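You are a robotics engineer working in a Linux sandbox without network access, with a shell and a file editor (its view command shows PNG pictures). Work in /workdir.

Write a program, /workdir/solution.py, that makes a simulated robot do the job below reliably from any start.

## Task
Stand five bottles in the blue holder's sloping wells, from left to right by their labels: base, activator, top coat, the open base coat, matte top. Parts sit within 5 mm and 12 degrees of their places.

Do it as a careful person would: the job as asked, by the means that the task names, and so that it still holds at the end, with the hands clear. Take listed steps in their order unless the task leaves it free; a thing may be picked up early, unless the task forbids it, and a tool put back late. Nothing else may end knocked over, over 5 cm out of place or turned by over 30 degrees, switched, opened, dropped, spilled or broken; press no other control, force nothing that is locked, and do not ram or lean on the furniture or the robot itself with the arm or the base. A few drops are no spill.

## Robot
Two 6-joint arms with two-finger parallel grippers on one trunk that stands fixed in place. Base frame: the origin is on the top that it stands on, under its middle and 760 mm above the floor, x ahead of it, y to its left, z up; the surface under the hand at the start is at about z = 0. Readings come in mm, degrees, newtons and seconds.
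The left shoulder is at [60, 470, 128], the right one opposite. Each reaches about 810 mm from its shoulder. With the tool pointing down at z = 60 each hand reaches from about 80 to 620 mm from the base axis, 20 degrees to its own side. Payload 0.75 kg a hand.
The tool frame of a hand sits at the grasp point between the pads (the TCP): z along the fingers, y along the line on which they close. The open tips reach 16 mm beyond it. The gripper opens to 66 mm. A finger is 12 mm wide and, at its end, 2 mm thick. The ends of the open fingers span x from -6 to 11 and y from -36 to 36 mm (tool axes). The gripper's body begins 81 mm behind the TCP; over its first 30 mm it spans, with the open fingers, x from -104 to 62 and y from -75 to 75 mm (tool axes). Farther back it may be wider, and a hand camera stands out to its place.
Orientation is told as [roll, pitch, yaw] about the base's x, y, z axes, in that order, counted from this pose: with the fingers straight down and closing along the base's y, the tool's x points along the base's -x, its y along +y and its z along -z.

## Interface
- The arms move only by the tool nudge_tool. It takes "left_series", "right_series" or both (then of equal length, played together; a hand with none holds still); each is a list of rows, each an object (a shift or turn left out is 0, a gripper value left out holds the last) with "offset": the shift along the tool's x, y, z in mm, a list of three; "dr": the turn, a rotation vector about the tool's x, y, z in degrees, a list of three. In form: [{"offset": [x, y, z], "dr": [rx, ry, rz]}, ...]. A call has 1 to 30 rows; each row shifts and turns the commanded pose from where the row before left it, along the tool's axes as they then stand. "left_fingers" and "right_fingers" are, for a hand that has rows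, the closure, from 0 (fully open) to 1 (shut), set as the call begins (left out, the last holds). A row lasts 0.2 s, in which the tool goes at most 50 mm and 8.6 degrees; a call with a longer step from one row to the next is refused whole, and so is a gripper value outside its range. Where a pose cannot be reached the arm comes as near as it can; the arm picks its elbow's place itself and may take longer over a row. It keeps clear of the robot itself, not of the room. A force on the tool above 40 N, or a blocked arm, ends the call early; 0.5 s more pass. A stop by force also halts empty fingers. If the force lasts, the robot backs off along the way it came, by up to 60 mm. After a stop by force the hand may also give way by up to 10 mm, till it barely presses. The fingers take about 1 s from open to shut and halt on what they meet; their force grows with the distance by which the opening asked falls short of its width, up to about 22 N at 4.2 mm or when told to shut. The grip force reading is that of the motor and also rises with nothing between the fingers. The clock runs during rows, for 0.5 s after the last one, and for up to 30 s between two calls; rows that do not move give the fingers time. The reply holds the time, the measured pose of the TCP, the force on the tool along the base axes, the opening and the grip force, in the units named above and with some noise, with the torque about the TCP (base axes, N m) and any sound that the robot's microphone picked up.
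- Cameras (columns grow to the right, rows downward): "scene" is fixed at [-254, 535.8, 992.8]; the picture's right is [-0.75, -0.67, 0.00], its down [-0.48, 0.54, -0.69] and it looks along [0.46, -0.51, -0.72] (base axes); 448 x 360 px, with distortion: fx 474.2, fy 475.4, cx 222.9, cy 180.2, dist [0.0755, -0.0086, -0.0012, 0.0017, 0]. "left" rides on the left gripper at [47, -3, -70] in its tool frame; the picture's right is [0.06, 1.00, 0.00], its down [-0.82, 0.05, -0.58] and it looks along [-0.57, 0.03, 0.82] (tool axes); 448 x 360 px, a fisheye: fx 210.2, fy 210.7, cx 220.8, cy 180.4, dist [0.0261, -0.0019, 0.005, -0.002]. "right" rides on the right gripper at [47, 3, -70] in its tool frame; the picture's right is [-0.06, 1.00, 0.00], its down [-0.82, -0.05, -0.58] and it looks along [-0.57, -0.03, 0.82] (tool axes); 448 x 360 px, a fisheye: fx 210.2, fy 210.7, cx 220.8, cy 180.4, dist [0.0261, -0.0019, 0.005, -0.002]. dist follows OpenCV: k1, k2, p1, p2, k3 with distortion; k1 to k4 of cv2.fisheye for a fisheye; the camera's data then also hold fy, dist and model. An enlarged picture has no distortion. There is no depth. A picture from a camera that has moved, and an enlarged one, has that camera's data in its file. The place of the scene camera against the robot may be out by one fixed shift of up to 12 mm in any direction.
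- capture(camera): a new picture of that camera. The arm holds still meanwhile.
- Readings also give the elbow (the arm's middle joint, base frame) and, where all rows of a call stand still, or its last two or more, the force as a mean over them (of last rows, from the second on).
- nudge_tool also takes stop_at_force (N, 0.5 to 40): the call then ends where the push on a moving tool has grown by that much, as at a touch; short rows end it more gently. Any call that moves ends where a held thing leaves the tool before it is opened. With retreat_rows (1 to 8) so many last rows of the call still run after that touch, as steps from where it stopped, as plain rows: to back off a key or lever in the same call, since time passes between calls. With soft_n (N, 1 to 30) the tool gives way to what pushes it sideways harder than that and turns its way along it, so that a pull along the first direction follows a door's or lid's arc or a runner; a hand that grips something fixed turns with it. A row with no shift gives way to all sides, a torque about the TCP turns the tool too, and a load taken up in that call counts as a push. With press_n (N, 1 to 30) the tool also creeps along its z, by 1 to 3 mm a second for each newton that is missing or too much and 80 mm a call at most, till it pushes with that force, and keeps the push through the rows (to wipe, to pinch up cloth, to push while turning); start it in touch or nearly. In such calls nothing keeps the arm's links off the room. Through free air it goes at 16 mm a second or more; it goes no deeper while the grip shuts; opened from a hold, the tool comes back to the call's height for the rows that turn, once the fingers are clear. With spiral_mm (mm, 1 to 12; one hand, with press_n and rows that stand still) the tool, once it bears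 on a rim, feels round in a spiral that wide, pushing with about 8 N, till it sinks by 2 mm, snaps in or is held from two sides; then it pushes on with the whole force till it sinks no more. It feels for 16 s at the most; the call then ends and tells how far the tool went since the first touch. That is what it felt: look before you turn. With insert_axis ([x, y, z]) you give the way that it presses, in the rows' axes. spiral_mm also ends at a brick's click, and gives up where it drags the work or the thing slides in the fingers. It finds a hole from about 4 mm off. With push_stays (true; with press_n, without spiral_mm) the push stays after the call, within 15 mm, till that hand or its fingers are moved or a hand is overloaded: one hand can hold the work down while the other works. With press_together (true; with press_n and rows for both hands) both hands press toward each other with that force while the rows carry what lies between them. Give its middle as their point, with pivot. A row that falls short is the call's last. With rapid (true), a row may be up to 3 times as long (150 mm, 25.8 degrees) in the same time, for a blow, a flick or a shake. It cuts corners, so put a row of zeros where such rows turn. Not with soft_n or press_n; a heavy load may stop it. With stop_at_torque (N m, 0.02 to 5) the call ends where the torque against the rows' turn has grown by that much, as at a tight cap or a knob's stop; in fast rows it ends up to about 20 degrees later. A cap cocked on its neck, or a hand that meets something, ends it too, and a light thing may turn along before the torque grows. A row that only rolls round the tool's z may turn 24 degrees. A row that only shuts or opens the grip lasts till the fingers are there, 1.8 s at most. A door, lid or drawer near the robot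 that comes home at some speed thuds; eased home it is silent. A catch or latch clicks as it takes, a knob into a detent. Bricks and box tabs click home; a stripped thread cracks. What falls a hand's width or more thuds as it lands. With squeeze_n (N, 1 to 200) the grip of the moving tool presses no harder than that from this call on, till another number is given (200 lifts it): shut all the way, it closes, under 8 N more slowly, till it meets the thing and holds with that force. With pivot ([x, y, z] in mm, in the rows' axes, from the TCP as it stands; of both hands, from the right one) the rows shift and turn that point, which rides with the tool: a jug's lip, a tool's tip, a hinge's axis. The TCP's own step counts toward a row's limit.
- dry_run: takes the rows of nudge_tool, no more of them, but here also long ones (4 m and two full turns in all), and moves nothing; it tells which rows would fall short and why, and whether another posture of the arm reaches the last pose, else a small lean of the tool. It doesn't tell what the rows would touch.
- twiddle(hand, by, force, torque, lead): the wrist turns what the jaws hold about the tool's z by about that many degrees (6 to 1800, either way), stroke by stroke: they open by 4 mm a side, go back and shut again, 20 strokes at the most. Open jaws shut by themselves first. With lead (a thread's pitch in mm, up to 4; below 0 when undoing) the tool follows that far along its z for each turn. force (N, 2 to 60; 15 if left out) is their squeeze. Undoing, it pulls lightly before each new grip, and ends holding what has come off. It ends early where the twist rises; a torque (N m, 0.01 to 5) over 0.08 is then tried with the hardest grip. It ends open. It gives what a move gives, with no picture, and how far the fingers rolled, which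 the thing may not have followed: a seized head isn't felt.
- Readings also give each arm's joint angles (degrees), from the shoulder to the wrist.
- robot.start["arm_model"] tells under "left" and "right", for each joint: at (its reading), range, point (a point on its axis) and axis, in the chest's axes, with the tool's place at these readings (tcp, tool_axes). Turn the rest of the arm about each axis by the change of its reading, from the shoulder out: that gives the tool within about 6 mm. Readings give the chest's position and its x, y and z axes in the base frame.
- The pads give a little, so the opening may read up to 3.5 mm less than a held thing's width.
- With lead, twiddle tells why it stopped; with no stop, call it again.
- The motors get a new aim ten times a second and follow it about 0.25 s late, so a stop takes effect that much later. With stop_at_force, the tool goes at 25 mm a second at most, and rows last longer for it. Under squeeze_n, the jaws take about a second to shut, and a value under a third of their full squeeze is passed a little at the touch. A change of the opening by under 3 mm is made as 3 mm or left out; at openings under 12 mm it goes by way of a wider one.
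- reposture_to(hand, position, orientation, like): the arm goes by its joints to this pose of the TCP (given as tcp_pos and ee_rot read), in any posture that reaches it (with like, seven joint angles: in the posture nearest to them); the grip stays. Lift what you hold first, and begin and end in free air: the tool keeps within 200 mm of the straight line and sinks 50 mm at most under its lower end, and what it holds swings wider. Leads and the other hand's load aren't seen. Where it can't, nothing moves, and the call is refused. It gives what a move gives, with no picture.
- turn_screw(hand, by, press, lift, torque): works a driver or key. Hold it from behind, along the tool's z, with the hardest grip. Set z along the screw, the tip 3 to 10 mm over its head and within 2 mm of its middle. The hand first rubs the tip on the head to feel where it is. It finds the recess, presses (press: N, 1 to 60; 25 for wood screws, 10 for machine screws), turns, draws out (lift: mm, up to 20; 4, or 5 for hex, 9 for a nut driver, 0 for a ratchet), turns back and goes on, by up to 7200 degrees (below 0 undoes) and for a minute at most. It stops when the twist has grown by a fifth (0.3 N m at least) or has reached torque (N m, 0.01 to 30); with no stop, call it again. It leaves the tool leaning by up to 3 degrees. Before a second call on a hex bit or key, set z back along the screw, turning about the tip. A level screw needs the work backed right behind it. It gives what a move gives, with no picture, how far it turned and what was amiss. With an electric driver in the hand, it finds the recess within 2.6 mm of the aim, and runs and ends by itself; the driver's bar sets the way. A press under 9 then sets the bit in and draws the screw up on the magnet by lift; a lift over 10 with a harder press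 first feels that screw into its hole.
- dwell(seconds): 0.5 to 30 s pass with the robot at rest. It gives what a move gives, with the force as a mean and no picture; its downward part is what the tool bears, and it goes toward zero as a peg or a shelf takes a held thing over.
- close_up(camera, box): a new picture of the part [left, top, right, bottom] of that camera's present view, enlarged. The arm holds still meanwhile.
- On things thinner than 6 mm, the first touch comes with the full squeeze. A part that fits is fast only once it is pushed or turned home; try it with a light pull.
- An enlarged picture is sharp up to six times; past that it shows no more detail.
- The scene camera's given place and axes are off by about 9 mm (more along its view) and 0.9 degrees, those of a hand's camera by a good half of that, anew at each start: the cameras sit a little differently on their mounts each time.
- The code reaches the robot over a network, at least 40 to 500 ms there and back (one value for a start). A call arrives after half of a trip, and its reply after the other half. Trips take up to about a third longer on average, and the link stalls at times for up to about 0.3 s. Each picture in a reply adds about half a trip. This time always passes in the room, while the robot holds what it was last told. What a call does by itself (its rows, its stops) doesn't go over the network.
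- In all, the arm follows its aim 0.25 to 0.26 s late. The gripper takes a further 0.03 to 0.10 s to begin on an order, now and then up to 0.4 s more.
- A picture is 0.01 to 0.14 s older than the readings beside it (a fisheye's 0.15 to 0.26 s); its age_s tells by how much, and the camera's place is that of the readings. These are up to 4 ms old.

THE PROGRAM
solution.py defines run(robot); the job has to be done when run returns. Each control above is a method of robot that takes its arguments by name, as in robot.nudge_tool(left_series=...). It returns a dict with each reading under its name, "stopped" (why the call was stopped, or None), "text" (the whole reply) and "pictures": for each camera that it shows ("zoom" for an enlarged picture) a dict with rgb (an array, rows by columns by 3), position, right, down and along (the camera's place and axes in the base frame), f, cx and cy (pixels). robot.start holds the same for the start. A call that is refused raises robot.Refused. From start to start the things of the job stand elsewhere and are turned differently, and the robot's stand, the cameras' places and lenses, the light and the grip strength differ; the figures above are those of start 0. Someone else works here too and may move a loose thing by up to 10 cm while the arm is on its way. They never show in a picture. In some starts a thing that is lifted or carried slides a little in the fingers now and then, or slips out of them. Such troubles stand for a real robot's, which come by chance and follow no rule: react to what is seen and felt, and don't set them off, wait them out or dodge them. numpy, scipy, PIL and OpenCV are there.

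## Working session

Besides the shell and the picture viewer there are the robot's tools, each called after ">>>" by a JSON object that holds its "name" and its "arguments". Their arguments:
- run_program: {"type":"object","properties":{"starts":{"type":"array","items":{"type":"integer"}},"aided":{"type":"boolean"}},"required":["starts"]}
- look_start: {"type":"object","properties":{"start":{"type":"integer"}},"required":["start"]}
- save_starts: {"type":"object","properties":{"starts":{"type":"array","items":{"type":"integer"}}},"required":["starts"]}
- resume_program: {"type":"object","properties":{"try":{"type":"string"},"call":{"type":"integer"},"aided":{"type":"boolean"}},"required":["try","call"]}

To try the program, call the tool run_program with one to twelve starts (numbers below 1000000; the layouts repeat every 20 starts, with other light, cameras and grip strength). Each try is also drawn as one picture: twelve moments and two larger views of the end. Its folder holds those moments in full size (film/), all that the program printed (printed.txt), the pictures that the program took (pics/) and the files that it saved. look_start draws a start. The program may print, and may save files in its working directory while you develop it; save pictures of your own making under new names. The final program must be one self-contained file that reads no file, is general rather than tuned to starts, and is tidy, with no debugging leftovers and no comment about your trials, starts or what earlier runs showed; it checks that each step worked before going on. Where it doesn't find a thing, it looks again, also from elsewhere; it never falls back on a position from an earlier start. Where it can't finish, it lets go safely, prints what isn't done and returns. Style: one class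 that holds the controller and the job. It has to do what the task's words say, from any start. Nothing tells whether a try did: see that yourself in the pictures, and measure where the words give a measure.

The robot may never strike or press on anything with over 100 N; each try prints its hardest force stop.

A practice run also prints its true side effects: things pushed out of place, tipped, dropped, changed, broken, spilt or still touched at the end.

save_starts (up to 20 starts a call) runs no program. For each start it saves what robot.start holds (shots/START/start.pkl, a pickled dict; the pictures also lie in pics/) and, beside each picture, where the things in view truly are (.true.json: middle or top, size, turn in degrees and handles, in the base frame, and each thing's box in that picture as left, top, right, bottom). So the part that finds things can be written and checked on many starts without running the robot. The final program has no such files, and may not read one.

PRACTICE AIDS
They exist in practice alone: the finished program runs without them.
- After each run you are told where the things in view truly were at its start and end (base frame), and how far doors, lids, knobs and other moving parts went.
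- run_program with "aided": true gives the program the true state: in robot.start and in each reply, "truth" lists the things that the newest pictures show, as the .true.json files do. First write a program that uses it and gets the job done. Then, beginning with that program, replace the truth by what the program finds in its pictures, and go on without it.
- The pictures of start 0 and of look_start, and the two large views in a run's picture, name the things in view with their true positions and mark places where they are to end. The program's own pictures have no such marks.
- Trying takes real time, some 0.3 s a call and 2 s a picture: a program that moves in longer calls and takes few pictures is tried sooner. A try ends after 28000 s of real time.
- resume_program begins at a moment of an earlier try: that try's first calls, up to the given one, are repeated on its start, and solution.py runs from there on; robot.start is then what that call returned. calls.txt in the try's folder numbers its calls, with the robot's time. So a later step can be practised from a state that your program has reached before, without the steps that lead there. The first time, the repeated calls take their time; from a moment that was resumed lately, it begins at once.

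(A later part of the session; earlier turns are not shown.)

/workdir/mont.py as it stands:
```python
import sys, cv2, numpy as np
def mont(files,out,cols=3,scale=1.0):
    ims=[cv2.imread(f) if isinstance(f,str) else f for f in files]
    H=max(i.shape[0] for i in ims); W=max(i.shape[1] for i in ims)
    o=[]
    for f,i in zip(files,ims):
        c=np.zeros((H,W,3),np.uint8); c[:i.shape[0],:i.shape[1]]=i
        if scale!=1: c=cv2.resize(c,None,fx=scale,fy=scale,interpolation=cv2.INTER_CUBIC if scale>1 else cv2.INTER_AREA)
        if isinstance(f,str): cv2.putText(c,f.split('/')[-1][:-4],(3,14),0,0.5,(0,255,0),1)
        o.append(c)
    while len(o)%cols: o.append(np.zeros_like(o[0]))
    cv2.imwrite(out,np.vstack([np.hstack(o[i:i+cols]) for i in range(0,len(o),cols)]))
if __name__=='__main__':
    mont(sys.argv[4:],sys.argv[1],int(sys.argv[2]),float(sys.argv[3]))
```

```bash
cd /workdir && cat dev1.py exp1.py && cat runs/008_start3/printed.txt && ls runs/008_start3 | head -80
```

```text
import pickle
np.set_printoptions(suppress=True,linewidth=200,precision=2)
class Log:
    def __init__(s,robot): s._r=robot; s.start=robot.start; s.Refused=robot.Refused; s.log=[('start',{},robot.start)]
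    def __getattr__(s,n):
        f=getattr(s._r,n)
        def g(**k):
            r=f(**k); s.log.append((n,k,r))
            if r.get('stopped'): print('   STOPPED',len(s.log)-1,r['stopped'])
            extra=[l for l in r['text'].split('\n') if n=='nudge_tool' and not l.startswith(('t:','left_','right_','chest','left joints','right joints'))]
            if extra: print('   TEXT',len(s.log)-1,extra)
            return r
        return g
    def save(s): pickle.dump(s.log,open('log.pkl','wb'))
class Dev(BottleRacker):
    n=0
    def fit(self,view,guess,outline,spread,search=0.0,mask=None):
        pose,share=super().fit(view,guess,outline,spread,search,mask)
        if not hasattr(view,'dbg'): view.dbg=np.clip(view.rgb[...,::-1]**.8*3.03,0,255).astype(np.uint8).copy(); view.n=len(self.robot.log)-1
        m=np.zeros(view.rgb.shape[:2],np.float32) if mask is None else mask
        rows,uv,nr=self.in_picture(view,pose,outline(apply(inv(pose),view.pose[:3,3])),m)
        if len(rows):
            o,s=self.find_edges(view,uv,nr,rows[:,9:],2.5)
            for (u,v),ok in zip(uv,(abs(o)<1)&(s>3)): cv2.circle(view.dbg,(int(u*8),int(v*8)),7,(0,255,0) if ok else (0,0,255),-1,cv2.LINE_AA,3)
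        cv2.imwrite(f'fit{view.n:03d}.jpg',view.dbg)
        print('     fit',view.n,'n',len(rows),'share %.2f'%share,'moved',twist(guess,pose).round(1))
        return pose,share
def run(robot):
    robot=Log(robot); J=Dev(robot)
    try: exp(J,robot)
    finally: robot.save()
def exp(J,robot):
    T={t['name']:t for t in robot.start['truth']}
    L,R=J.arms
    for a in J.arms:
        J.glide(a,J.home(a),speed=200); J.calibrate_camera(a); print(a.name,'mount',twist(a.given_mount,a.mount))
    J.holder=frame([412,0,30])
    for nm,arm,shape,k,az,spin in [('dip base bottle',L,'pale',0,10,0),('activator bottle',L,'pale',1,-20,-10),('top coat bottle',L,'pale',2,10,0),('base coat gel bottle',R,'open',3,10,10),('matte top coat bottle',R,'dark',4,20,0)]:
        other=R if arm is L else L
        J.glide(other,J.home(other),speed=200)
        b=J.bottles[nm]=Record(shape=SHAPES[shape],pose=frame([*T[nm]['centre'][:2],0])); al=42
        def grasp(back):
            Rg=b.pose[:3,:3]@swing(b.pose[2,:3],Z).T@b.pose[:3,:3].T if 0 else swing(Z,b.pose[:3,2])@J.pointing(az,al)
            return frame(apply(b.pose,b.shape.grip*Z),Rg)@frame([0,0,b.shape.reach-16-back])
        print('==',nm,'strain',J.strain(arm,[grasp(70),grasp(0)]))
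        J.glide(arm,shifted(grasp(70),50*Z),grasp(70),speed=200,opening=50)
        for back,nxt,search in((70,30,25),(30,0,6),(0,None,4)):
            v=J.look(arm,J.bottle_box(b,search+3)); pose,sh=J.measure_bottle(v,b,(6,3),search)
            assert sh>.5
            b.pose=J.level(v,pose); print('bottle',b.pose[:3,3],'lean',arm.lean)
            if nxt is not None: J.settle(arm,grasp(nxt)); print('  settle err',twist(J.pose_of(arm),grasp(nxt)),arm.lead_up,arm.lead_down)
        print('grasp err',twist(J.pose_of(arm),grasp(0)))
        J.set_fingers(arm,0); print('gap',arm.gap,robot.log[-1][2][arm.name+'_grip_force'])
        held=inv(J.pose_of(arm))@b.pose
        def inhand(search=3):
            nonlocal held
            b.pose=J.pose_of(arm)@held
            v=J.look(arm,np.r_[J.bottle_box(b,6),J.around(b.pose[:3,3],45)])
            b.pose=J.pose_of(arm)@held
            pose,sh=J.measure_bottle(v,b,(3,3),search)
            if sh>.4: b.pose=pose; held=inv(J.pose_of(arm))@b.pose
            print('  held',held[:3,3],held[:3,2],'gap',arm.gap)
            return v
        inhand()
        J.glide(arm,shifted(J.pose_of(arm),90*Z),speed=80); inhand()
        def at(h,back):
            w=J.well_pose(k,h,back)
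            want=w[:3,:3]@J.pointing(spin,al)
            Rt=swing(want@held[:3,2],w[:3,2])@want
            return frame(w[:3,3]-Rt@held[:3,3],Rt)
        print('strain',J.strain(arm,[at(30,2),at(-20,0)]))
        J.glide(arm,shifted(at(30,2),[-40,0,35]),at(30,2),speed=120)
        for h,back,search in((20,2,25),(12,2,3),(2,1.5,3),(-5,0,3),(-12,0,3),(-18,0,3),(None,0,3)):
            v=inhand(); ok=J.measure_holder(v,search); b.pose=J.pose_of(arm)@held
            rel=inv(J.well_pose(k))@b.pose
            print('holder',ok,J.holder[:3,3],'REL',rel[:3,3],np.degrees(rel[:2,2]),'F',[r for n,_,r in robot.log if n=='nudge_tool'][-1][arm.name+'_contact_force'],'lead',J.lead_of(arm))
            if h is not None: J.settle(arm,at(h,back),speed=30,tries=1 if h<5 else 2); print('  ->',h,back,'err',twist(J.pose_of(arm),at(h,back)))
        J.set_fingers(arm,arm.gap+16); inhand(); 
        J.glide(arm,J.pose_of(arm)@frame([0,0,-45]),speed=60)
        v=J.look(arm,np.r_[J.bottle_box(b,6),J.around(b.pose[:3,3],45)]); J.measure_holder(v,5); b.pose=J.well_pose(k,-20.5)
        pose,sh=J.measure_bottle(v,b,(4,4),6); rel=inv(J.well_pose(k))@pose; print('FINAL',rel[:3,3],np.degrees(rel[:2,2]))
        J.glide(arm,shifted(J.pose_of(arm),[-40,0,50]),speed=150)
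    for a in J.arms: J.glide(a,J.home(a),speed=200)
     fit 2 n 82 share 0.52 moved [-1.4  7.3  6.4 -0.1  0.   0. ]
     fit 2 n 82 share 0.51 moved [ 3.2  7.  -0.1 -0.1  0.   0. ]
     fit 2 n 84 share 0.96 moved [ 3.7  4.1  2.9  0.   0.  -0. ]
     fit 2 n 84 share 0.96 moved [ 8.3  3.8 -3.6  0.   0.  -0. ]
     fit 2 n 84 share 0.64 moved [ 8.9  0.9 -0.8  0.   0.  -0. ]
left mount [-3.7  -4.1  -2.91 -0.   -0.03  0.  ]
     fit 4 n 82 share 0.57 moved [-4.9 -7.1  4.3  0.   0.  -0. ]
     fit 4 n 82 share 0.52 moved [-0.3 -6.8 -2.2  0.   0.  -0. ]
     fit 4 n 84 share 1.00 moved [-0.  -3.9  0.1 -0.   0.   0. ]
     fit 4 n 84 share 1.00 moved [ 4.6 -3.7 -6.5 -0.   0.   0. ]
     fit 4 n 84 share 0.40 moved [ 3.2  0.2 -1.1 -0.   0.   0. ]
right mount [ 0.05  3.95 -0.04  0.02 -0.02 -0.02]
== dip base bottle strain [0. 0.]
     fit 7 n 148 share 0.80 moved [10.5  2.5  5.6  1.8 -1.1  0. ]
bottle [231.29 106.     4.17] lean [-1.63 -1.37  0.  ]
  settle err [-0.24 -0.21  1.71 -0.29  0.09  0.17] [ 0.13  0.47  0.28  0.44  0.05 -0.03] [-0.14 -0.92 -0.35  0.11 -0.28 -0.48]
     fit 11 n 148 share 0.82 moved [-1.   0.4  0.8  0.1 -0.2  0. ]
bottle [229.96 106.24   4.94] lean [-1.86 -1.37  0.  ]
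  settle err [ 0.9   0.32  0.08 -0.23 -0.05  0.2 ] [0.13 0.43 0.34 0.44 0.05 0.15] [-0.23 -0.92 -0.35  0.06 -0.36 -0.48]
     fit 13 n 148 share 0.67 moved [ 0.5  0.6 -1.2 -0.2  1.1  0. ]
bottle [231.6  107.06   3.76] lean [-0.79 -1.6   0.  ]
grasp err [ 2.83  1.75 -0.74 -0.53  1.03  0.22]
gap 15.0 32.5
     fit 15 n 124 share 0.85 moved [ 0.7  0.6  0.4  0.9  0.2 -0. ]
  held [39.09  0.79 47.08] [-0.69 -0.01 -0.73] gap 15.0
     fit 17 n 124 share 0.85 moved [-0.1 -0.1  0.  -0.   0.   0. ]
  held [39.12  0.73 46.99] [-0.69 -0.01 -0.73] gap 15.0
strain [0. 0.]
     fit 19 n 124 share 0.86 moved [ 0.2 -0.2 -0.3 -0.3 -0.2  0.1]
  held [39.03  0.53 47.29] [-0.68 -0.   -0.73] gap 15.0
     fit 19 n 104 share 0.89 moved [ 3.5  2.2  0.3  0.2 -0.6 -2.4]
holder True [414.54   1.87  30.78] REL [-6.85 -4.32 25.31] [0.5  1.66] F [-2.9, 3.4, -1.0] lead [-0.26  0.23 -0.56  0.27 -0.06 -0.5 ]
  -> 20 2 err [ 0.65 -0.96  1.84 -0.33 -0.33  0.18]
     fit 22 n 124 share 0.89 moved [-0.   0.   0.1  0.  -0.  -0. ]
  held [39.03  0.56 47.23] [-0.68 -0.01 -0.73] gap 15.0
     fit 22 n 101 share 0.86 moved [-0.3 -0.  -0.1  0.2 -0.   0. ]
holder True [414.17   1.55  30.99] REL [-1.8   1.39 17.99] [ 0.4  -0.28] F [0.2, -0.8, -0.8] lead [ 0.17 -1.32  0.4  -0.25 -0.42  0.53]
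  -> 12 2 err [ 0.63 -0.41  1.25 -0.13 -0.19 -0.2 ]
     fit 25 n 124 share 0.84 moved [ 0.   0.  -0.1 -0.  -0.   0. ]
  held [39.02  0.57 47.33] [-0.68 -0.01 -0.73] gap 15.0
     fit 25 n 99 share 0.81 moved [ 0.  -0.3 -0.2  0.1  0.1 -0.2]
holder True [414.29   1.16  30.94] REL [-2.44  0.61 10.44] [0.11 0.1 ] F [1.2, -1.5, -1.7] lead [-0.15 -1.45  0.39 -0.19 -0.14  0.18]
  -> 2 1.5 err [-0.86  0.39 -3.09  0.19  0.08 -0.35]
     fit 27 n 124 share 0.81 moved [ 0.   0.1 -0.   0.1 -0.  -0. ]
  held [39.    0.62 47.36] [-0.68 -0.01 -0.73] gap 15.0
     fit 27 n 99 share 0.83 moved [-0.8 -0.2 -1.1 -0.2 -0.  -0. ]
holder True [413.51   1.17  29.56] REL [-1.73 -0.87  6.03] [-0.1   0.02] F [2.2, -3.4, -0.6] lead [ 0.12 -1.3   0.77 -0.2  -0.48 -0.01]
  -> -5 0 err [ 0.03 -0.08 -1.53  0.08 -0.11  0.01]
     fit 29 n 124 share 0.68 moved [-0.   0.2 -0.   0.2  0.  -0.1]
  held [39.03  0.78 47.36] [-0.68 -0.01 -0.73] gap 15.0
     fit 29 n 96 share 0.90 moved [ 0.4 -0.   1.6  0.  -0.1  0.1]
holder True [413.76   1.15  31.22] REL [-0.46 -0.22 -5.22] [ 0.22 -0.18] F [2.3, -2.7, 0.7] lead [ 0.15 -1.22  0.83 -0.21 -0.69  0.01]
  -> -12 0 err [-1.61  0.03 -3.3   0.49  0.3   0.47]
     fit 31 n 91 share 0.66 moved [ 0.9  3.3 -0.5  3.5 -0.8 -1.6]
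  held [38.45  4.12 48.01] [-0.67 -0.08 -0.73] gap 15.0
     fit 31 n 90 share 0.86 moved [ 0.2 -0.  -0.7  0.1 -0.1  0. ]
holder True [413.85   1.03  30.7 ] REL [ 0.81  3.05 -8.32] [-0.85 -3.62] F [2.7, -2.7, 1.8] lead [ 0.35 -0.92  0.56 -0.35 -0.16  0.67]
  -> -18 0 err [ 0.12 -2.    4.57 -0.4  -0.64 -0.39]
     fit 33 n 74 share 0.82 moved [-0.6 -2.4  0.5 -2.5  0.5  1.2]
  held [38.88  1.68 47.53] [-0.68 -0.03 -0.73] gap 15.0
     fit 33 n 73 share 0.93 moved [-1.7 -0.1  0.3 -0.4  0.3  0.3]
holder True [412.39   1.2   30.44] REL [  2.59  -0.21 -21.09] [0.72 2.1 ] F [2.8, -3.3, -0.7] lead [ 0.02 -1.61  0.79  0.05 -0.64  0.4 ]
     fit 35 n 100 share 0.77 moved [ 0.4  0.2 -1.9  2.   0.1 -1. ]
  held [39.09  2.04 49.48] [-0.68 -0.07 -0.73] gap 30.9
     fit 37 n 88 share 0.77 moved [ 1.1 -0.2  0.1  0.1 -0.2  0.2]
     fit 37 n 101 share 0.89 moved [ 2.8 -0.  -1.5  0.1 -2.1 -0.1]
FINAL [  3.16   0.05 -20.69] [-2.05 -0.15]
== activator bottle strain [0. 0.]
     fit 41 n 148 share 0.80 moved [ 7.  -3.   2.8  0.2 -0.4 -0. ]
bottle [215.2  -57.44   2.51] lean [-2.03 -1.36  0.  ]
  settle err [-0.1   0.56 -0.15  0.03  0.05  0.31] [0.09 0.29 0.41 0.39 0.24 0.16] [-0.2  -1.06 -0.46  0.27 -0.44 -0.21]
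     fit 44 n 148 share 0.79 moved [ 0.2  0.9  1.6  0.  -0.3  0. ]
bottle [214.97 -56.52   4.  ] lean [-2.29 -1.31  0.  ]
  settle err [-0.16 -0.29  0.84 -0.11  0.13 -0.07] [ 0.09  0.21  0.41  0.47  0.24 -0.01] [-0.22 -1.06 -0.47  0.38 -0.5  -0.21]
     fit 46 n 148 share 0.70 moved [ 0.5  0.6 -1.1  0.5  1.1 -0. ]
bottle [216.61 -56.45   2.93] lean [-1.38 -2.07  0.  ]
grasp err [ 1.86  0.17 -0.3   0.29  1.19 -0.1 ]
gap 14.6 33.2
     fit 48 n 124 share 0.83 moved [ 1.  -0.2 -0.1  1.3 -0.3  0. ]
  held [40.47  1.56 46.5 ] [-0.69 -0.03 -0.73] gap 14.6
     fit 50 n 126 share 0.23 moved [-1.3 -2.7 -5.  -2.4  1.5  0. ]
  held [40.47  1.56 46.5 ] [-0.69 -0.03 -0.73] gap 14.7
strain [0. 0.]
     fit 52 n 123 share 0.36 moved [-1.  -2.2  1.8 -1.2  0.9  0.6]
  held [40.47  1.56 46.5 ] [-0.69 -0.03 -0.73] gap 14.7
     fit 52 n 104 share 0.83 moved [ 2.5  0.4 -1.6  0.3 -0.9  0.6]
holder True [414.34   0.8   30.01] REL [-4.34 -0.48 29.41] [0.97 0.29] F [-1.8, 3.1, -0.6] lead [-0.18  0.45 -0.82  0.21 -0.09 -0.35]
  -> 20 2 err [ 0.2   0.1   0.89 -0.08 -0.02 -0.15]
     fit 55 n 124 share 0.36 moved [ 2.3 -2.   2.1 -1.1  0.3  0.5]
  held [40.47  1.56 46.5 ] [-0.69 -0.03 -0.73] gap 14.7
     fit 55 n 98 share 0.82 moved [ 0.5 -0.1 -0.2  0.1 -0.5  0.1]
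holder True [414.17   0.49  30.22] REL [-1.55 -0.02 19.11] [0.51 0.01] F [4.1, -4.7, 0.1] lead [ 0.13 -1.91  0.95 -0.19 -0.81  0.06]
  -> 12 2 err [ 0.91 -1.99  2.66 -0.28 -0.16 -0.03]
     fit 58 n 125 share 0.19 moved [-2.1  0.4 -2.4  0.4 -1.3 -0.2]
  held [40.47  1.56 46.5 ] [-0.69 -0.03 -0.73] gap 14.7
     fit 58 n 93 share 0.73 moved [-0.2 -0.1 -0.   0.1 -0.9  0. ]
holder True [412.99   0.34  30.88] REL [-1.2   2.19  9.18] [ 0.97 -0.19] F [0.2, -1.4, 0.3] lead [ 0.23  0.49 -0.01 -0.2   0.2   0.42]
  -> 2 1.5 err [-0.42 -1.57  0.84 -0.13 -0.01  0.09]
     fit 60 n 123 share 0.17 moved [ 0.6  1.6 -2.   1.8 -1.4 -0.9]
  held [40.47  1.56 46.5 ] [-0.69 -0.03 -0.73] gap 14.7
     fit 60 n 93 share 0.77 moved [ 0.2 -0.1 -0.4  0.1  0.1  0. ]
holder True [413.35   0.14  30.48] REL [-1.02  1.55  1.57] [-0.17 -0.14] F [3.6, -4.5, -1.1] lead [ 0.31 -1.58  0.37 -0.17 -0.34  0.53]
  -> -5 0 err [-1.38 -1.42 -2.04 -0.05  0.3  -0.11]
     fit 62 n 120 share 0.15 moved [ 0.2  2.3 -0.4  2.5 -0.9 -1.1]
  held [40.47  1.56 46.5 ] [-0.69 -0.03 -0.73] gap 14.7
     fit 62 n 92 share 0.79 moved [ 0.1  0.1  0.1 -0.1 -0.4 -0.1]
holder True [412.97   0.4   30.74] REL [ 0.86  1.1  -2.88] [ 0.12 -0.14] F [0.6, 0.2, 5.2] lead [ 0.41  0.67  0.4   0.13 -0.39  0.52]
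  -> -12 0 err [-3.67 -1.83 -8.72  0.54  0.94 -0.44]
     fit 64 n 119 share 0.16 moved [ 0.9  2.4 -2.2  2.9 -1.4 -1.3]
  held [40.47  1.56 46.5 ] [-0.69 -0.03 -0.73] gap 14.6
     fit 64 n 92 share 0.79 moved [-0.3 -0.1 -0.4  0.2 -0.3  0.1]
holder True [412.46   0.06  30.66] REL [ 0.74  1.17 -2.65] [-0.66  0.79] F [4.6, -1.7, 2.1] lead [ 0.61 -0.71  0.25  0.37 -0.24  0.13]
  -> -18 0 err [ -9.8   -1.76 -12.04   1.31   1.38  -0.9 ]
     fit 66 n 113 share 0.19 moved [-0.5  3.9 -2.1  3.8 -2.5 -1.6]
  held [40.47  1.56 46.5 ] [-0.69 -0.03 -0.73] gap 14.6
     fit 66 n 88 share 0.80 moved [ 0.3  0.3  0.6 -0.1  0.2 -0.1]
holder True [412.88   0.47  31.1 ] REL [ 5.15 -0.25 -3.44] [-1.57  1.46] F [5.1, -0.6, 10.5] lead [1.33 1.25 1.18 0.56 0.09 0.  ]
     fit 68 n 102 share 0.83 moved [ 1.9  1.5 -2.5 -0.8  1.3  0.4]
  held [39.72  3.61 49.2 ] [-0.7  -0.01 -0.71] gap 30.4
     fit 70 n 100 share 0.79 moved [-0.5 -1.2 -0.6 -0.1  0.8  0. ]
     fit 70 n 101 share 0.74 moved [ 2.3 -1.  -1.1 -0.3 -1.5  0.1]
FINAL [  2.57  -0.98 -20.52] [-1.53  0.24]
== top coat bottle strain [0. 0.]
     fit 74 n 148 share 0.92 moved [ 5.9 -1.8  3.7 -0.4  1.  -0. ]
bottle [321.73 131.88   4.75] lean [-2.   -1.34  0.  ]
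  settle err [-0.1  -0.82  0.78 -0.32 -0.15 -0.13] [ 0.09  0.66 -0.09  0.38  0.14 -0.12] [-0.2  -0.85 -0.67  0.23 -0.19 -0.5 ]
     fit 78 n 148 share 0.92 moved [-0.9  0.7  0.1  0.1 -0.2 -0. ]
bottle [320.59 132.55   4.75] lean [-2.17 -1.29  0.  ]
  settle err [ 0.64 -0.47  0.39  0.02  0.1  -0.27] [ 0.01  0.67 -0.03  0.42  0.01 -0.2 ] [-0.22 -0.85 -0.72 -0.   -0.17 -0.79]
     fit 82 n 148 share 0.73 moved [ 0.8  0.4 -1.1 -0.4  1.   0. ]
bottle [322.42 133.35   3.71] lean [-1.18 -1.57  0.  ]
grasp err [ 2.5   0.77 -0.77 -0.43  1.05 -0.24]
gap 15.0 32.8
     fit 84 n 123 share 0.85 moved [ 0.4  0.3 -0.4  0.2  0.3  0. ]
  held [38.89  0.23 48.21] [-0.68  0.   -0.73] gap 15.0
     fit 86 n 124 share 0.83 moved [-0.2 -0.1  0.1  0.   0.1  0. ]
  held [38.97  0.19 48.01] [-0.68  0.   -0.73] gap 15.0
strain [0.74 0.07]
     fit 88 n 123 share 0.85 moved [ 0.2 -0.  -0.3 -0.  -0.2  0. ]
  held [38.85  0.19 48.31] [-0.68  0.   -0.73] gap 15.0
     fit 88 n 125 share 0.89 moved [ 3.4  2.3 -0.2  0.  -0.8  0.3]
holder True [415.6    1.71  30.35] REL [-3.86 -2.17 28.2 ] [ 1.22 -0.35] F [-3.5, 4.6, -1.4] lead [ 0.03 -0.13  0.4  -0.19 -0.54  0.2 ]
  -> 20 2 err [-0.12 -0.11  1.41  0.02  0.07  0.15]
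     fit 91 n 123 share 0.83 moved [ 0.   0.  -0.   0.  -0.1 -0. ]
  held [38.82  0.19 48.36] [-0.68  0.   -0.73] gap 15.0
     fit 91 n 117 share 0.89 moved [-0.2 -0.3  0.4 -0.  -0.5 -0.1]
holder True [414.74   1.5   30.93] REL [-0.61  0.05 18.24] [ 0.32 -0.09] F [4.2, -6.9, 0.0] lead [ 0.08 -1.57  0.36 -0.08 -0.21  0.15]
  -> 12 2 err [-0.23 -0.58  0.73 -0.01 -0.05 -0.04]
     fit 94 n 123 share 0.74 moved [ 0.   0.1 -0.   0.1 -0.1 -0. ]
  held [38.81  0.29 48.38] [-0.68  0.   -0.73] gap 15.0
     fit 94 n 113 share 0.83 moved [ 0.2  0.2 -0.2  0.2  0.2  0.1]
holder True [415.26   1.41  30.63] REL [-1.63  0.58 11.38] [-0.22 -0.  ] F [3.3, -6.6, 0.2] lead [ 0.22 -1.68  0.38 -0.15 -0.33  0.12]
  -> 2 1.5 err [-0.33  0.25  0.76 -0.01  0.23 -0.07]
     fit 96 n 123 share 0.67 moved [ 0.   0.  -0.1 -0.   0.   0. ]
  held [38.8   0.31 48.46] [-0.68  0.   -0.73] gap 15.0
     fit 96 n 115 share 0.88 moved [-0.  -0.  -0.1 -0.  -0.4 -0.1]
holder True [414.79   1.42  30.59] REL [-0.79 -0.37  1.59] [0.22 0.03] F [4.0, -6.3, 0.2] lead [ 0.11 -1.57  0.25  0.04 -0.09 -0.04]
  -> -5 0 err [-0.26 -0.21 -0.19 -0.1  -0.21  0.21]
     fit 98 n 115 share 0.70 moved [ 0.   0.  -0.   0.1 -0.  -0. ]
  held [38.78  0.36 48.5 ] [-0.68  0.   -0.73] gap 15.0
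     fit 98 n 111 share 0.88 moved [ 0.3 -0.3 -0.  -0.1  0.1 -0.2]
holder True [415.23   1.21  30.54] REL [-0.44  0.32 -5.25] [ 0.06 -0.25] F [3.6, -6.4, -0.1] lead [ 0.2  -1.76  0.7  -0.36 -0.49  0.34]
  -> -12 0 err [-0.58 -0.76 -1.56 -0.15  0.06  0.1 ]
     fit 100 n 91 share 0.67 moved [ 0.1  2.4 -0.1  2.7  0.  -1.2]
  held [38.75  2.77 48.62] [-0.68 -0.05 -0.73] gap 15.0
     fit 100 n 98 share 0.86 moved [ 0.3 -0.3  0.   0.4 -0.3  0.2]
holder True [415.33   0.59  30.58] REL [ -0.22   3.49 -10.52] [ 0.32 -2.86] F [3.7, -5.4, -0.2] lead [ 0.27 -1.67  0.82 -0.12 -0.73  0.52]
  -> -18 0 err [-0.94 -0.73 -0.16 -0.18  0.13  0.33]
     fit 102 n 81 share 0.74 moved [-0.  -1.7  0.1 -1.8 -0.   0.8]
  held [38.78  1.04 48.6 ] [-0.68 -0.01 -0.73] gap 15.0
     fit 102 n 101 share 0.76 moved [-0.3  0.2 -0.2 -0.3  0.1 -0.3]
holder True [415.09   1.06  30.4 ] REL [  0.83  -1.07 -17.4 ] [-0.26  1.52] F [3.8, -4.5, -0.3] lead [ 0.28 -1.56  0.53  0.08 -0.52  0.79]
     fit 104 n 106 share 0.75 moved [ 0.7  2.1 -3.1  1.6 -1.2 -0.7]
  held [39.05  3.23 51.71] [-0.67 -0.05 -0.75] gap 30.9
     fit 106 n 117 share 0.88 moved [-0.3 -0.3 -0.3  0.1  0.   0.2]
     fit 106 n 101 share 0.79 moved [ 1.4  0.  -0.4  0.  -0.7 -0. ]
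FINAL [  1.43   0.07 -20.3 ] [-0.7  -0.06]
== base coat gel bottle strain [0.   0.16]
     fit 110 n 90 share 0.86 moved [-3.7 -8.1 -3.7  0.5 -0.5 -0. ]
bottle [ 285.23 -171.09   -4.09] lean [0.21 0.71 0.  ]
  settle err [ 0.09 -0.21  0.05  0.04  0.16 -0.27] [ 0.05  0.44  0.32  0.7   0.22 -0.46] [-0.24 -0.54 -0.69  0.36 -0.45 -0.66]
     fit 113 n 90 share 0.86 moved [ 2.   0.3  1.2  0.1  2.1 -0. ]
bottle [ 290.08 -170.92   -1.77] lean [-1.59 -0.43  0.  ]
  settle err [-1.09  0.65  0.78  0.11  0.03  0.24] [ 0.16  0.46  0.37  0.76  0.17 -0.48] [-0.21 -0.68 -0.49  0.16 -0.5  -0.62]
     fit 117 n 90 share 0.84 moved [ 0.7  1.3  0.5  0.1 -0.1 -0. ]
bottle [ 290.69 -169.78   -1.25] lean [-1.59 -0.26  0.  ]
grasp err [0.05 1.5  0.47 0.26 0.01 0.25]
gap 11.6 32.5
     fit 119 n 90 share 0.88 moved [ 0.7 -2.4 -1.2 -0.3  0.5 -0. ]
  held [31.11 -0.05 44.66] [-0.67  0.   -0.74] gap 11.6
     fit 121 n 90 share 0.98 moved [-0.2 -0.   0.2  0.  -0.1  0. ]
  held [31.12 -0.05 44.43] [-0.67  0.   -0.74] gap 11.4
strain [0. 0.]
     fit 123 n 90 share 0.80 moved [ 0.9  0.2 -0.8  0.3 -0.8 -0.1]
  held [30.53 -0.   45.48] [-0.66 -0.   -0.75] gap 11.6
     fit 123 n 79 share 0.86 moved [-2.   2.   1.2  0.1 -0.9  1.5]
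holder True [411.56   2.5   31.81] REL [-0.29 -0.08 28.75] [ 0.46 -0.9 ] F [-2.6, -3.3, -0.6] lead [-0.18  0.46 -0.51 -0.1  -0.26 -0.09]
  -> 20 2 err [ 1.26  0.28  5.69  0.49 -0.64 -0.22]
     fit 126 n 90 share 0.74 moved [ 0.8  0.1 -0.2  0.1 -1.1 -0. ]
  held [29.86 -0.06 45.88] [-0.65 -0.   -0.76] gap 11.6
     fit 126 n 80 share 0.74 moved [ 0.2 -1.2 -0.6  0.   0.  -0.3]
holder True [411.75   1.28  31.19] REL [-1.02  0.71 15.46] [-0.49  0.64] F [0.9, 1.0, -2.0] lead [ 0.13 -1.58  0.48 -0.41 -0.36  0.04]
  -> 12 2 err [ 0.54  0.06 -0.69 -0.17  0.06 -0.2 ]
     fit 128 n 90 share 0.74 moved [ 0.3  0.1 -0.1  0.2 -0.4 -0.1]
  held [29.58 -0.01 46.11] [-0.64 -0.   -0.77] gap 11.6
     fit 128 n 85 share 0.79 moved [ 0.4 -0.   0.4  0.1  0.1 -0.2]
holder True [412.28   1.13  31.46] REL [-2.45  0.72 12.4 ] [-0.65 -0.11] F [4.1, 5.1, -0.5] lead [-0.22 -1.32  0.18  0.09 -0.08  0.15]
  -> 2 1.5 err [ 0.17 -1.24 -0.16 -0.15 -0.13 -0.24]
     fit 130 n 90 share 0.68 moved [ 0.4  0.2 -0.5  0.3 -0.1 -0.1]
  held [29.34  0.15 46.69] [-0.64 -0.01 -0.77] gap 11.6
     fit 130 n 79 share 0.77 moved [-0.  -0.1 -0.9 -0.1 -0.3 -0.1]
holder True [411.91   1.11  30.76] REL [-1.77  2.06  2.77] [ 0.28 -0.42] F [-0.2, 0.4, 0.7] lead [ 0.07  0.26  0.54 -0.19 -0.29  0.23]
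  -> -5 0 err [ 0.51  0.55  3.02  0.22 -0.15  0.04]
     fit 132 n 61 share 0.79 moved [ 0.5 -0.3 -0.5 -0.5 -0.4  0.2]
  held [28.98 -0.25 47.25] [-0.64  0.   -0.77] gap 11.6
     fit 132 n 77 share 0.71 moved [ 0.4 -0.5 -0.   0.1  0.6  0. ]
holder True [412.81   0.49  30.34] REL [ 1.16 -0.2  -7.95] [-0.96  0.79] F [0.1, 0.8, 0.2] lead [ 0.13  0.08  0.23 -0.28 -0.1   0.16]
  -> -12 0 err [-0.61  0.77 -0.19  0.23  0.12  0.07]
     fit 134 n 57 share 0.82 moved [ 0.3  0.1 -0.3  0.2 -0.1 -0.1]
  held [28.74 -0.18 47.62] [-0.63 -0.   -0.77] gap 11.6
     fit 134 n 70 share 0.71 moved [ 1.4 -0.1  0.4  0.   0.2 -0.7]
holder True [414.36   0.39  30.62] REL [  0.5   -0.35 -11.86] [-0.54  0.23] F [4.3, 5.8, -0.1] lead [-0.16 -1.37  0.37  0.07 -0.31 -0.43]
  -> -18 0 err [-1.32  0.39 -2.09 -0.02  0.11  0.11]
     fit 136 n 51 share 0.78 moved [-0.6 -0.2  0.3 -0.3  0.7  0.1]
  held [29.28 -0.26 47.14] [-0.64  0.   -0.77] gap 11.6
     fit 136 n 68 share 0.84 moved [-0.7 -0.3 -0.1  0.4  0.2  0. ]
holder True [413.84  -0.22  30.14] REL [ -0.18  -0.05 -14.6 ] [0.32 0.53] F [1.8, 0.4, 1.2] lead [ 0.24  0.42  0.52  0.04 -0.46  0.23]
     fit 138 n 49 share 0.57 moved [-1.1  0.8 -2.2  2.6 -0.3 -1.2]
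  held [30.84  0.58 49.04] [-0.63 -0.05 -0.77] gap 27.6
     fit 140 n 67 share 0.84 moved [-0.3  0.7 -0.4 -0.1 -0.6  0.2]
     fit 140 n 43 share 0.60 moved [-1.   4.   3.7  4.3 -1.6 -2. ]
FINAL [ -2.5    3.99 -17.57] [-1.55 -4.8 ]
== matte top coat bottle strain [0. 0.]
     fit 144 n 114 share 0.97 moved [ 1.7 -8.  -5.9 -0.9 -0.2 -0. ]
bottle [210.26  18.84  -5.98] lean [-1.1  -0.18  0.  ]
  settle err [-0.24  0.15  0.55  0.08  0.35 -0.17] [ 0.14  0.38  0.42  0.41 -0.02  0.05] [-0.14 -1.41 -0.43  0.07 -0.54 -0.43]
     fit 147 n 114 share 0.89 moved [-0.6 -0.1  1.8 -0.2  1.3  0. ]
bottle [211.44  19.04  -3.69] lean [-2.31 -0.7   0.  ]
  settle err [ 0.12 -0.39  0.05  0.01  0.18  0.04] [ 0.14  0.29  0.42  0.55 -0.02  0.05] [-0.2  -1.41 -0.36  0.07 -0.64 -0.56]
     fit 149 n 114 share 0.88 moved [ 0.1  0.6  0.4  0.1 -0.1 -0. ]
bottle [211.52  19.56  -3.26] lean [-2.28 -0.62  0.  ]
grasp err [ 0.72 -0.23 -0.3   0.03  0.18 -0.02]
gap 15.0 32.6
     fit 151 n 90 share 0.91 moved [ 1.  -0.3 -0.8 -1.7 -0.2 -0. ]
  held [39.37 -1.42 45.64] [-0.68  0.03 -0.74] gap 15.0
     fit 153 n 94 share 0.39 moved [-0.1  2.2 -5.8  1.9  1.7 -0. ]
  held [39.37 -1.42 45.64] [-0.68  0.03 -0.74] gap 15.1
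strain [0. 0.]
     fit 155 n 94 share 0.39 moved [-1.8  2.  -5.4  2.1  0.1 -1. ]
  held [39.37 -1.42 45.64] [-0.68  0.03 -0.74] gap 15.1
     fit 155 n 50 share 0.88 moved [ 0.3  0.1  0.5 -0.1 -1.   0.7]
holder True [411.57   0.93  30.97] REL [-3.3   0.58 30.18] [ 1.17 -0.52] F [-2.0, -3.4, -0.9] lead [-0.11  0.41 -0.34  0.13 -0.62 -0.07]
  -> 20 2 err [-0.24  0.08 -0.65 -0.18  0.1   0.12]
     fit 158 n 95 share 0.37 moved [-1.   2.4 -6.5  2.7 -1.8 -1.3]
  held [39.37 -1.42 45.64] [-0.68  0.03 -0.74] gap 15.1
     fit 158 n 52 share 0.89 moved [ 1.6 -1.4 -0.9 -0.5 -0.1 -0.9]
holder True [412.98   0.3   30.88] REL [-2.49  1.32 21.07] [-0.03 -0.3 ] F [-2.4, -2.7, -0.3] lead [ 0.12  0.51 -0.4  -0.01  0.14  0.03]
  -> 12 2 err [ 0.97 -0.67  1.11 -0.08 -0.12  0.02]
     fit 161 n 94 share 0.26 moved [-1.7  2.3 -5.   2.3 -0.3 -1.1]
  held [39.37 -1.42 45.64] [-0.68  0.03 -0.74] gap 15.1
     fit 161 n 48 share 0.85 moved [-0.1  0.2  0.2  0.3  0.4 -0.1]
holder True [413.3    0.15  30.65] REL [-2.42  1.01 11.09] [-0.34  0.21] F [0.0, 0.5, 0.2] lead [-0.27  0.39  0.27 -0.1   0.26 -0.09]
  -> 2 1.5 err [-0.17  1.23  3.1   0.17 -0.15  0.19]
     fit 163 n 91 share 0.19 moved [-3.1  4.6 -0.6  2.8  0.5 -1.3]
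  held [39.37 -1.42 45.64] [-0.68  0.03 -0.74] gap 15.1
     fit 163 n 53 share 0.85 moved [ 0.2 -0.6  0.2  0.3 -0.2 -0. ]
holder True [413.28  -0.72  30.44] REL [-0.8  -0.58 -0.28] [0.33 0.37] F [1.4, 0.4, 1.2] lead [-0.14  0.3  -0.05  0.25 -0.02 -0.14]
  -> -5 0 err [-0.32  0.59 -1.69  0.11 -0.23 -0.15]
     fit 165 n 89 share 0.17 moved [-2.7  4.   2.   3.  -1.7 -1.4]
  held [39.37 -1.42 45.64] [-0.68  0.03 -0.74] gap 15.1
     fit 165 n 52 share 0.81 moved [ 0.3 -0.3  0.1 -0.1  0.  -0.2]
holder True [413.58  -0.87  30.74] REL [-0.87 -0.61 -3.22] [0.2  0.06] F [2.9, 2.8, -0.3] lead [ 0.22 -1.13  0.27 -0.44 -0.53  0.38]
  -> -12 0 err [-3.92  0.39 -3.63  0.04  0.7  -0.63]
     fit 167 n 62 share 0.23 moved [-0.   0.7 -1.6 -0.3  0.7  0.1]
  held [39.37 -1.42 45.64] [-0.68  0.03 -0.74] gap 15.0
     fit 167 n 53 share 0.89 moved [ 0.2 -0.  -0.1  0.1  0.3 -0.1]
holder True [414.09  -0.98  30.42] REL [ 2.17 -0.47 -6.54] [-1.09  0.4 ] F [1.6, 0.6, 7.1] lead [ 0.33  0.63  0.59  0.16 -0.33  0.87]
  -> -18 0 err [-7.57  0.83 -8.39 -0.31  1.26 -0.07]
     fit 169 n 60 share 0.18 moved [-1.1  0.4 -0.7 -0.9  0.6  0.4]
  held [39.37 -1.42 45.64] [-0.68  0.03 -0.74] gap 15.0
     fit 169 n 57 share 0.89 moved [ 0.2 -0.1 -0.1  0.  -0.2 -0. ]
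holder True [414.1   -1.05  30.37] REL [ 4.21 -0.23 -6.88] [-1.05 -0.3 ] F [4.2, 0.6, 12.5] lead [ 0.79  0.89  1.34  0.94 -0.34  1.11]
     fit 171 n 69 share 0.80 moved [ 2.3 -1.7 -2.6  0.9 -0.1 -0.4]
  held [37.87 -3.04 48.75] [-0.68  0.01 -0.74] gap 30.9
     fit 173 n 47 share 0.85 moved [-1.4  0.8 -0.4 -0.2 -0.3  0.4]
     fit 173 n 67 share 0.81 moved [ 0.9  1.1 -1.6  1.2  0.2 -0.5]
FINAL [  1.5    1.12 -21.61] [ 0.19 -1.3 ]
calls.txt
film
film.png
fit002.jpg
fit004.jpg
fit007.jpg
fit011.jpg
fit013.jpg
fit015.jpg
fit017.jpg
fit019.jpg
fit022.jpg
fit025.jpg
fit027.jpg
fit029.jpg
fit031.jpg
fit033.jpg
fit035.jpg
fit037.jpg
fit041.jpg
fit044.jpg
fit046.jpg
fit048.jpg
fit050.jpg
fit052.jpg
fit055.jpg
fit058.jpg
fit060.jpg
fit062.jpg
fit064.jpg
fit066.jpg
fit068.jpg
fit070.jpg
fit074.jpg
fit078.jpg
fit082.jpg
fit084.jpg
fit086.jpg
fit088.jpg
fit091.jpg
fit094.jpg
fit096.jpg
fit098.jpg
fit100.jpg
fit102.jpg
fit104.jpg
fit106.jpg
fit110.jpg
fit113.jpg
fit117.jpg
fit119.jpg
fit121.jpg
fit123.jpg
fit126.jpg
fit128.jpg
fit130.jpg
fit132.jpg
fit134.jpg
fit136.jpg
fit138.jpg
fit140.jpg
fit144.jpg
fit147.jpg
fit149.jpg
fit151.jpg
fit153.jpg
fit155.jpg
fit158.jpg
fit161.jpg
fit163.jpg
fit165.jpg
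fit167.jpg
fit169.jpg
fit171.jpg
fit173.jpg
log.pkl
pics
printed.txt
solution.py
```

```bash
cd /workdir/runs/008_start3 && python3 ../../mont.py ../../v/a.png 4 0.9 fit048.jpg fit050.jpg fit052.jpg fit066.jpg fit151.jpg fit153.jpg fit155.jpg fit169.jpg
```

```text
(no output)
```

View /workdir/v/a.png

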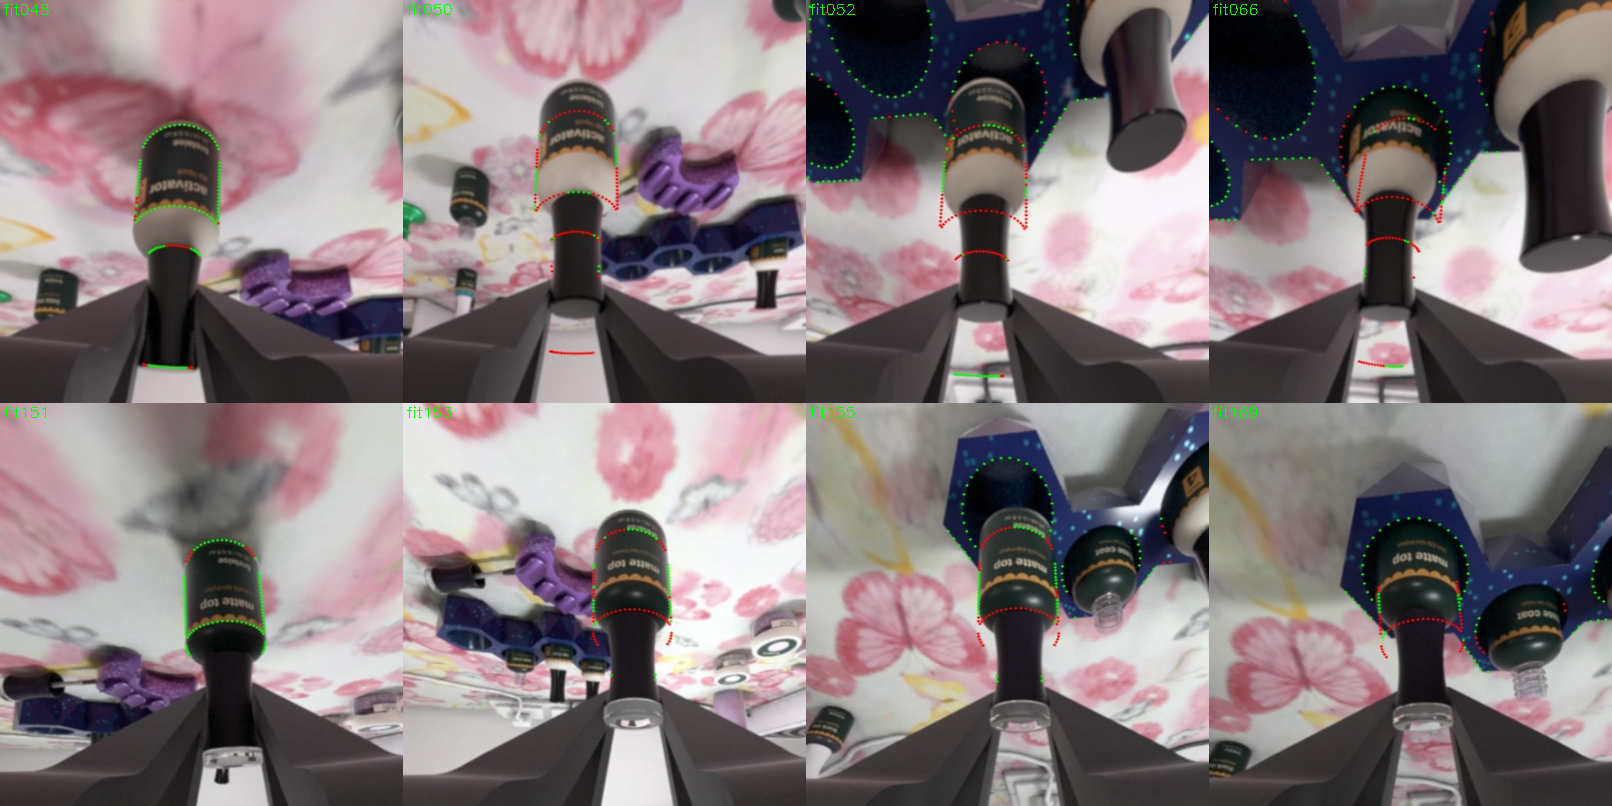

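```bash
cd /workdir && cat > t1.py <<'E'
import pickle, numpy as np
np.set_printoptions(suppress=True,linewidth=200,precision=2)
L=pickle.load(open('runs/008_start3/log.pkl','rb'))
print(L[48][2].keys())
for i,nm in ((46,'activator bottle'),(48,'activator bottle'),(49,'activator bottle'),(50,'activator bottle'),(52,'activator bottle'),(149,'matte top coat bottle'),(151,'matte top coat bottle'),(153,'matte top coat bottle'),(15,'dip base bottle'),(17,'dip base bottle')):
    n,k,r=L[i]
    t=[t for t in r.get('truth',[]) if t['name']==nm]
    p=r['pictures'].get('zoom') if r.get('pictures') else None
    print(i,n,t, None if p is None else p['position'])
print(L[49][2]['text']); print(L[152][2]['text'])
print(L[0][2]['arm_model']['left']['range'])
E
python3 t1.py; python3 - <<'E'
import json,glob
f=sorted(glob.glob('/workdir/shots/3/pics/*scene*.true.json'))[0]
print(open(f).read()[:3000])
E
```

```text
dict_keys(['stopped', 'text', '1.43 times; it has an f, cx and cy of its own', 'truth', 'pictures'])
46 close_up [{'name': 'activator bottle', 'centre': [209.0, -54.0, 26.0], 'size': [29.0, 29.0, 52.0], 'yaw': -89.0, 'tilt': 0, 'foot_top_z': [0.0, 53.0]}] [135.5 -32.   82.2]
48 close_up [{'name': 'activator bottle', 'centre': [209.0, -55.0, 27.0], 'size': [29.0, 29.0, 52.0], 'yaw': -90.0, 'tilt': 2, 'foot_top_z': [0.0, 53.0]}] [136.  -33.2  82.7]
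49 nudge_tool [{'name': 'activator bottle', 'centre': [211.0, -56.0, 94.0], 'size': [29.0, 29.0, 52.0], 'yaw': -87.0, 'tilt': 2, 'foot_top_z': [67.0, 121.0]}] None
50 close_up [{'name': 'activator bottle', 'centre': [211.0, -56.0, 94.0], 'size': [29.0, 29.0, 52.0], 'yaw': -87.0, 'tilt': 2, 'foot_top_z': [67.0, 121.0]}] [137.1 -33.4 168.8]
52 close_up [{'name': 'activator bottle', 'centre': [434.0, 38.0, 68.0], 'size': [29.0, 29.0, 52.0], 'yaw': -79.0, 'tilt': 23, 'foot_top_z': [38.0, 98.0]}] [395.   53.3 166.8]
149 close_up [{'name': 'matte top coat bottle', 'centre': [209.0, 25.0, 26.0], 'size': [29.0, 29.0, 52.0], 'yaw': -62.0, 'tilt': 0, 'foot_top_z': [0.0, 53.0]}] [132.3  -6.1  79.1]
151 close_up [{'name': 'matte top coat bottle', 'centre': [209.0, 26.0, 27.0], 'size': [29.0, 29.0, 52.0], 'yaw': -62.0, 'tilt': 2, 'foot_top_z': [0.0, 53.0]}] [132.5  -5.2  79.5]
153 close_up [{'name': 'matte top coat bottle', 'centre': [211.0, 26.0, 104.0], 'size': [29.0, 29.0, 52.0], 'yaw': -63.0, 'tilt': 3, 'foot_top_z': [77.0, 131.0]}] [132.4  -4.9 170.6]
15 close_up [{'name': 'dip base bottle', 'centre': [223.0, 107.0, 27.0], 'size': [29.0, 29.0, 52.0], 'yaw': -57.0, 'tilt': 1, 'foot_top_z': [0.0, 53.0]}] [147.9  87.8  82.5]
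17 close_up [{'name': 'dip base bottle', 'centre': [224.0, 108.0, 115.0], 'size': [29.0, 29.0, 52.0], 'yaw': -57.0, 'tilt': 1, 'foot_top_z': [88.0, 142.0]}] [148.3  89.1 170.4]
t: 55.5
left_tcp_pos: [216.2, -56.4, 150.4]
left_ee_rot: [4.1, -42.8, -22.1]
left_contact_force: [0.5, -0.4, -2.0]
left_wrist_torque: [-0.05, -0.01, -0.08]
left_finger_gap: 14.7
left_grip_force: 33.1
left_joint angles: [87.0, 28.8, 0.0, 73.9, -44.0, 67.8, 80.2]
left_elbow: [69.9, 273.9, 362.0]
right_tcp_pos: [289.1, -291.2, 207.7]
right_ee_rot: [-0.3, 0.2, 0.2]
right_contact_force: [0.2, -0.7, 1.0]
right_wrist_torque: [-0.02, -0.01, 0.02]
right_finger_gap: 66.0
right_grip_force: 0.2
right_joint angles: [38.0, -12.5, 0.0, 107.5, -0.1, 85.3, 37.8]
right_elbow: [55.1, -473.9, 434.0]
left joints allow a turn about the tool's z of: [250.0, -90.0]
chest position: [-0.0, -0.1, 128.0]
chest axes: [[1.0, 0.0, 0.0], [0.0, 1.0, 0.0], [0.0, 0.0, 1.0]]
t: 166.9
left_tcp_pos: [289.2, 291.1, 210.0]
left_ee_rot: [2.2, -0.9, 0.1]
left_contact_force: [-0.5, 0.3, 0.0]
left_wrist_torque: [-0.03, 0.02, -0.02]
left_finger_gap: 30.9
left_grip_force: 0.0
left_joint angles: [39.5, -12.3, 0.0, 106.9, -2.2, 86.1, 39.8]
left_elbow: [56.1, 473.9, 433.9]
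right_tcp_pos: [210.4, 20.8, 147.4]
right_ee_rot: [1.1, -40.1, 19.6]
right_contact_force: [0.6, -0.6, -2.2]
right_wrist_torque: [0.06, -0.01, 0.08]
right_finger_gap: 15.1
right_grip_force: 32.8
right_joint angles: [86.0, 20.0, 0.0, 87.3, -41.9, 60.7, 83.3]
right_elbow: [70.9, -312.1, 389.9]
right joints allow a turn about the tool's z of: [90.0, -250.0]
chest position: [-0.0, -0.1, 128.0]
chest axes: [[1.0, 0.0, 0.0], [0.0, 1.0, 0.0], [0.0, 0.0, 1.0]]
[[-175.0, 175.0], [-104.0, 70.0], [0.0, 0.0], [2.0, 178.0], [-175.0, 175.0], [-105.0, 126.0], [-175.0, 175.0]]
{"time_s": 0.0, "things": [{"name": "dip base bottle", "centre": [223.0, 107.0, 26.0], "size": [29.0, 29.0, 52.0], "yaw": -56.0, "tilt": 0, "foot_top_z": [0.0, 53.0], "box": [199, 232, 214, 255]}, {"name": "activator bottle", "centre": [209.0, -54.0, 26.0], "size": [29.0, 29.0, 52.0], "yaw": -89.0, "tilt": 0, "foot_top_z": [0.0, 53.0], "box": [253, 279, 272, 307]}, {"name": "top coat bottle", "centre": [314.0, 133.0, 26.0], "size": [29.0, 29.0, 52.0], "yaw": -70.0, "tilt": 0, "foot_top_z": [0.0, 53.0], "box": [227, 208, 241, 229]}, {"name": "base coat gel bottle", "centre": [290.0, -162.0, 26.0], "size": [29.0, 29.0, 52.0], "yaw": -82.0, "tilt": 0, "foot_top_z": [0.0, 53.0], "box": [339, 286, 361, 321]}, {"name": "matte top coat bottle", "centre": [209.0, 25.0, 26.0], "size": [29.0, 29.0, 52.0], "yaw": -62.0, "tilt": 0, "foot_top_z": [0.0, 53.0], "box": [221, 256, 239, 281]}, {"name": "top coat brush cap", "centre": [314.0, 133.0, 42.0], "size": [18.0, 18.0, 69.0], "yaw": -70.0, "tilt": 0, "foot_top_z": [7.0, 76.0], "box": [229, 191, 239, 212]}, {"name": "dip base brush cap", "centre": [223.0, 107.0, 42.0], "size": [18.0, 18.0, 69.0], "yaw": -56.0, "tilt": 0, "foot_top_z": [7.0, 76.0], "box": [201, 213, 211, 236]},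 {"name": "base coat gel brush cap", "centre": [334.0, -64.0, 9.0], "size": [19.0, 19.0, 70.0], "yaw": 25.0, "tilt": 90, "foot_top_z": [-2.0, 21.0], "box": [299, 261, 339, 277]}, {"name": "activator brush cap", "centre": [209.0, -54.0, 42.0], "size": [18.0, 18.0, 69.0], "yaw": -89.0, "tilt": 0, "foot_top_z": [7.0, 76.0], "box": [257, 260, 270, 285]}, {"name": "green-stand nail tip", "centre": [311.0, -246.0, 36.0], "size": [25.0, 12.0, 3.0], "yaw": -20.0, "tilt": 0, "foot_top_z": [35.0, 38.0], "box": [402, 320, 418, 328]}, {"name": "lilac powder lid", "centre": [325.0, 225.0, 28.0], "size": [49.0, 49.0, 11.0], "yaw": -75.0, "tilt": 0, "foot_top_z": [22.0, 33.0], "box": [197, 186, 220, 203]}, {"name": "glitter finger rest", "centre": [319.0, 2.0, 11.0], "size": [70.0, 63.0, 22.0], "yaw": -90.0, "tilt": 0, "foot_top_z": [0.0, 22.0], "box": [269, 236, 299, 270]}, {"name": "gold-stand nail tip", "centre": [236.0, -216.0, 36.0], "size": [25.0, 12.0, 3.0], "yaw": -28.0, "tilt": 0, "foot_top_z": [35.0, 38.0], "box": [351, 334, 369, 342]}, {"name": "hexagon bottle holder", "centre": [412.0, 0.0, 15.0], "size": [220.0, 78.0, 30.0], "yaw": -90.0, "tilt": 0, "foot_top_z": [0.0, 30.0], "box": [269, 201, 366, 270]}, {"name": "matte top coat brush cap", "centre": [209.0, 25.0, 40.0], "size": [19.0, 19.0, 70.0], "yaw": -62.0, "tilt": 0, "foot_top_z": [6.0, 75.0], "box": [225, 237, 236, 261]}, {"name": "teal marble ink brush cap", "centre": [435.0, -265.0, 40.0], "size": [19.0, 19.0, 70.0], "yaw": -115.0, "tilt": 0, "foot_top_z": [6.0, 75.0]}]}
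```

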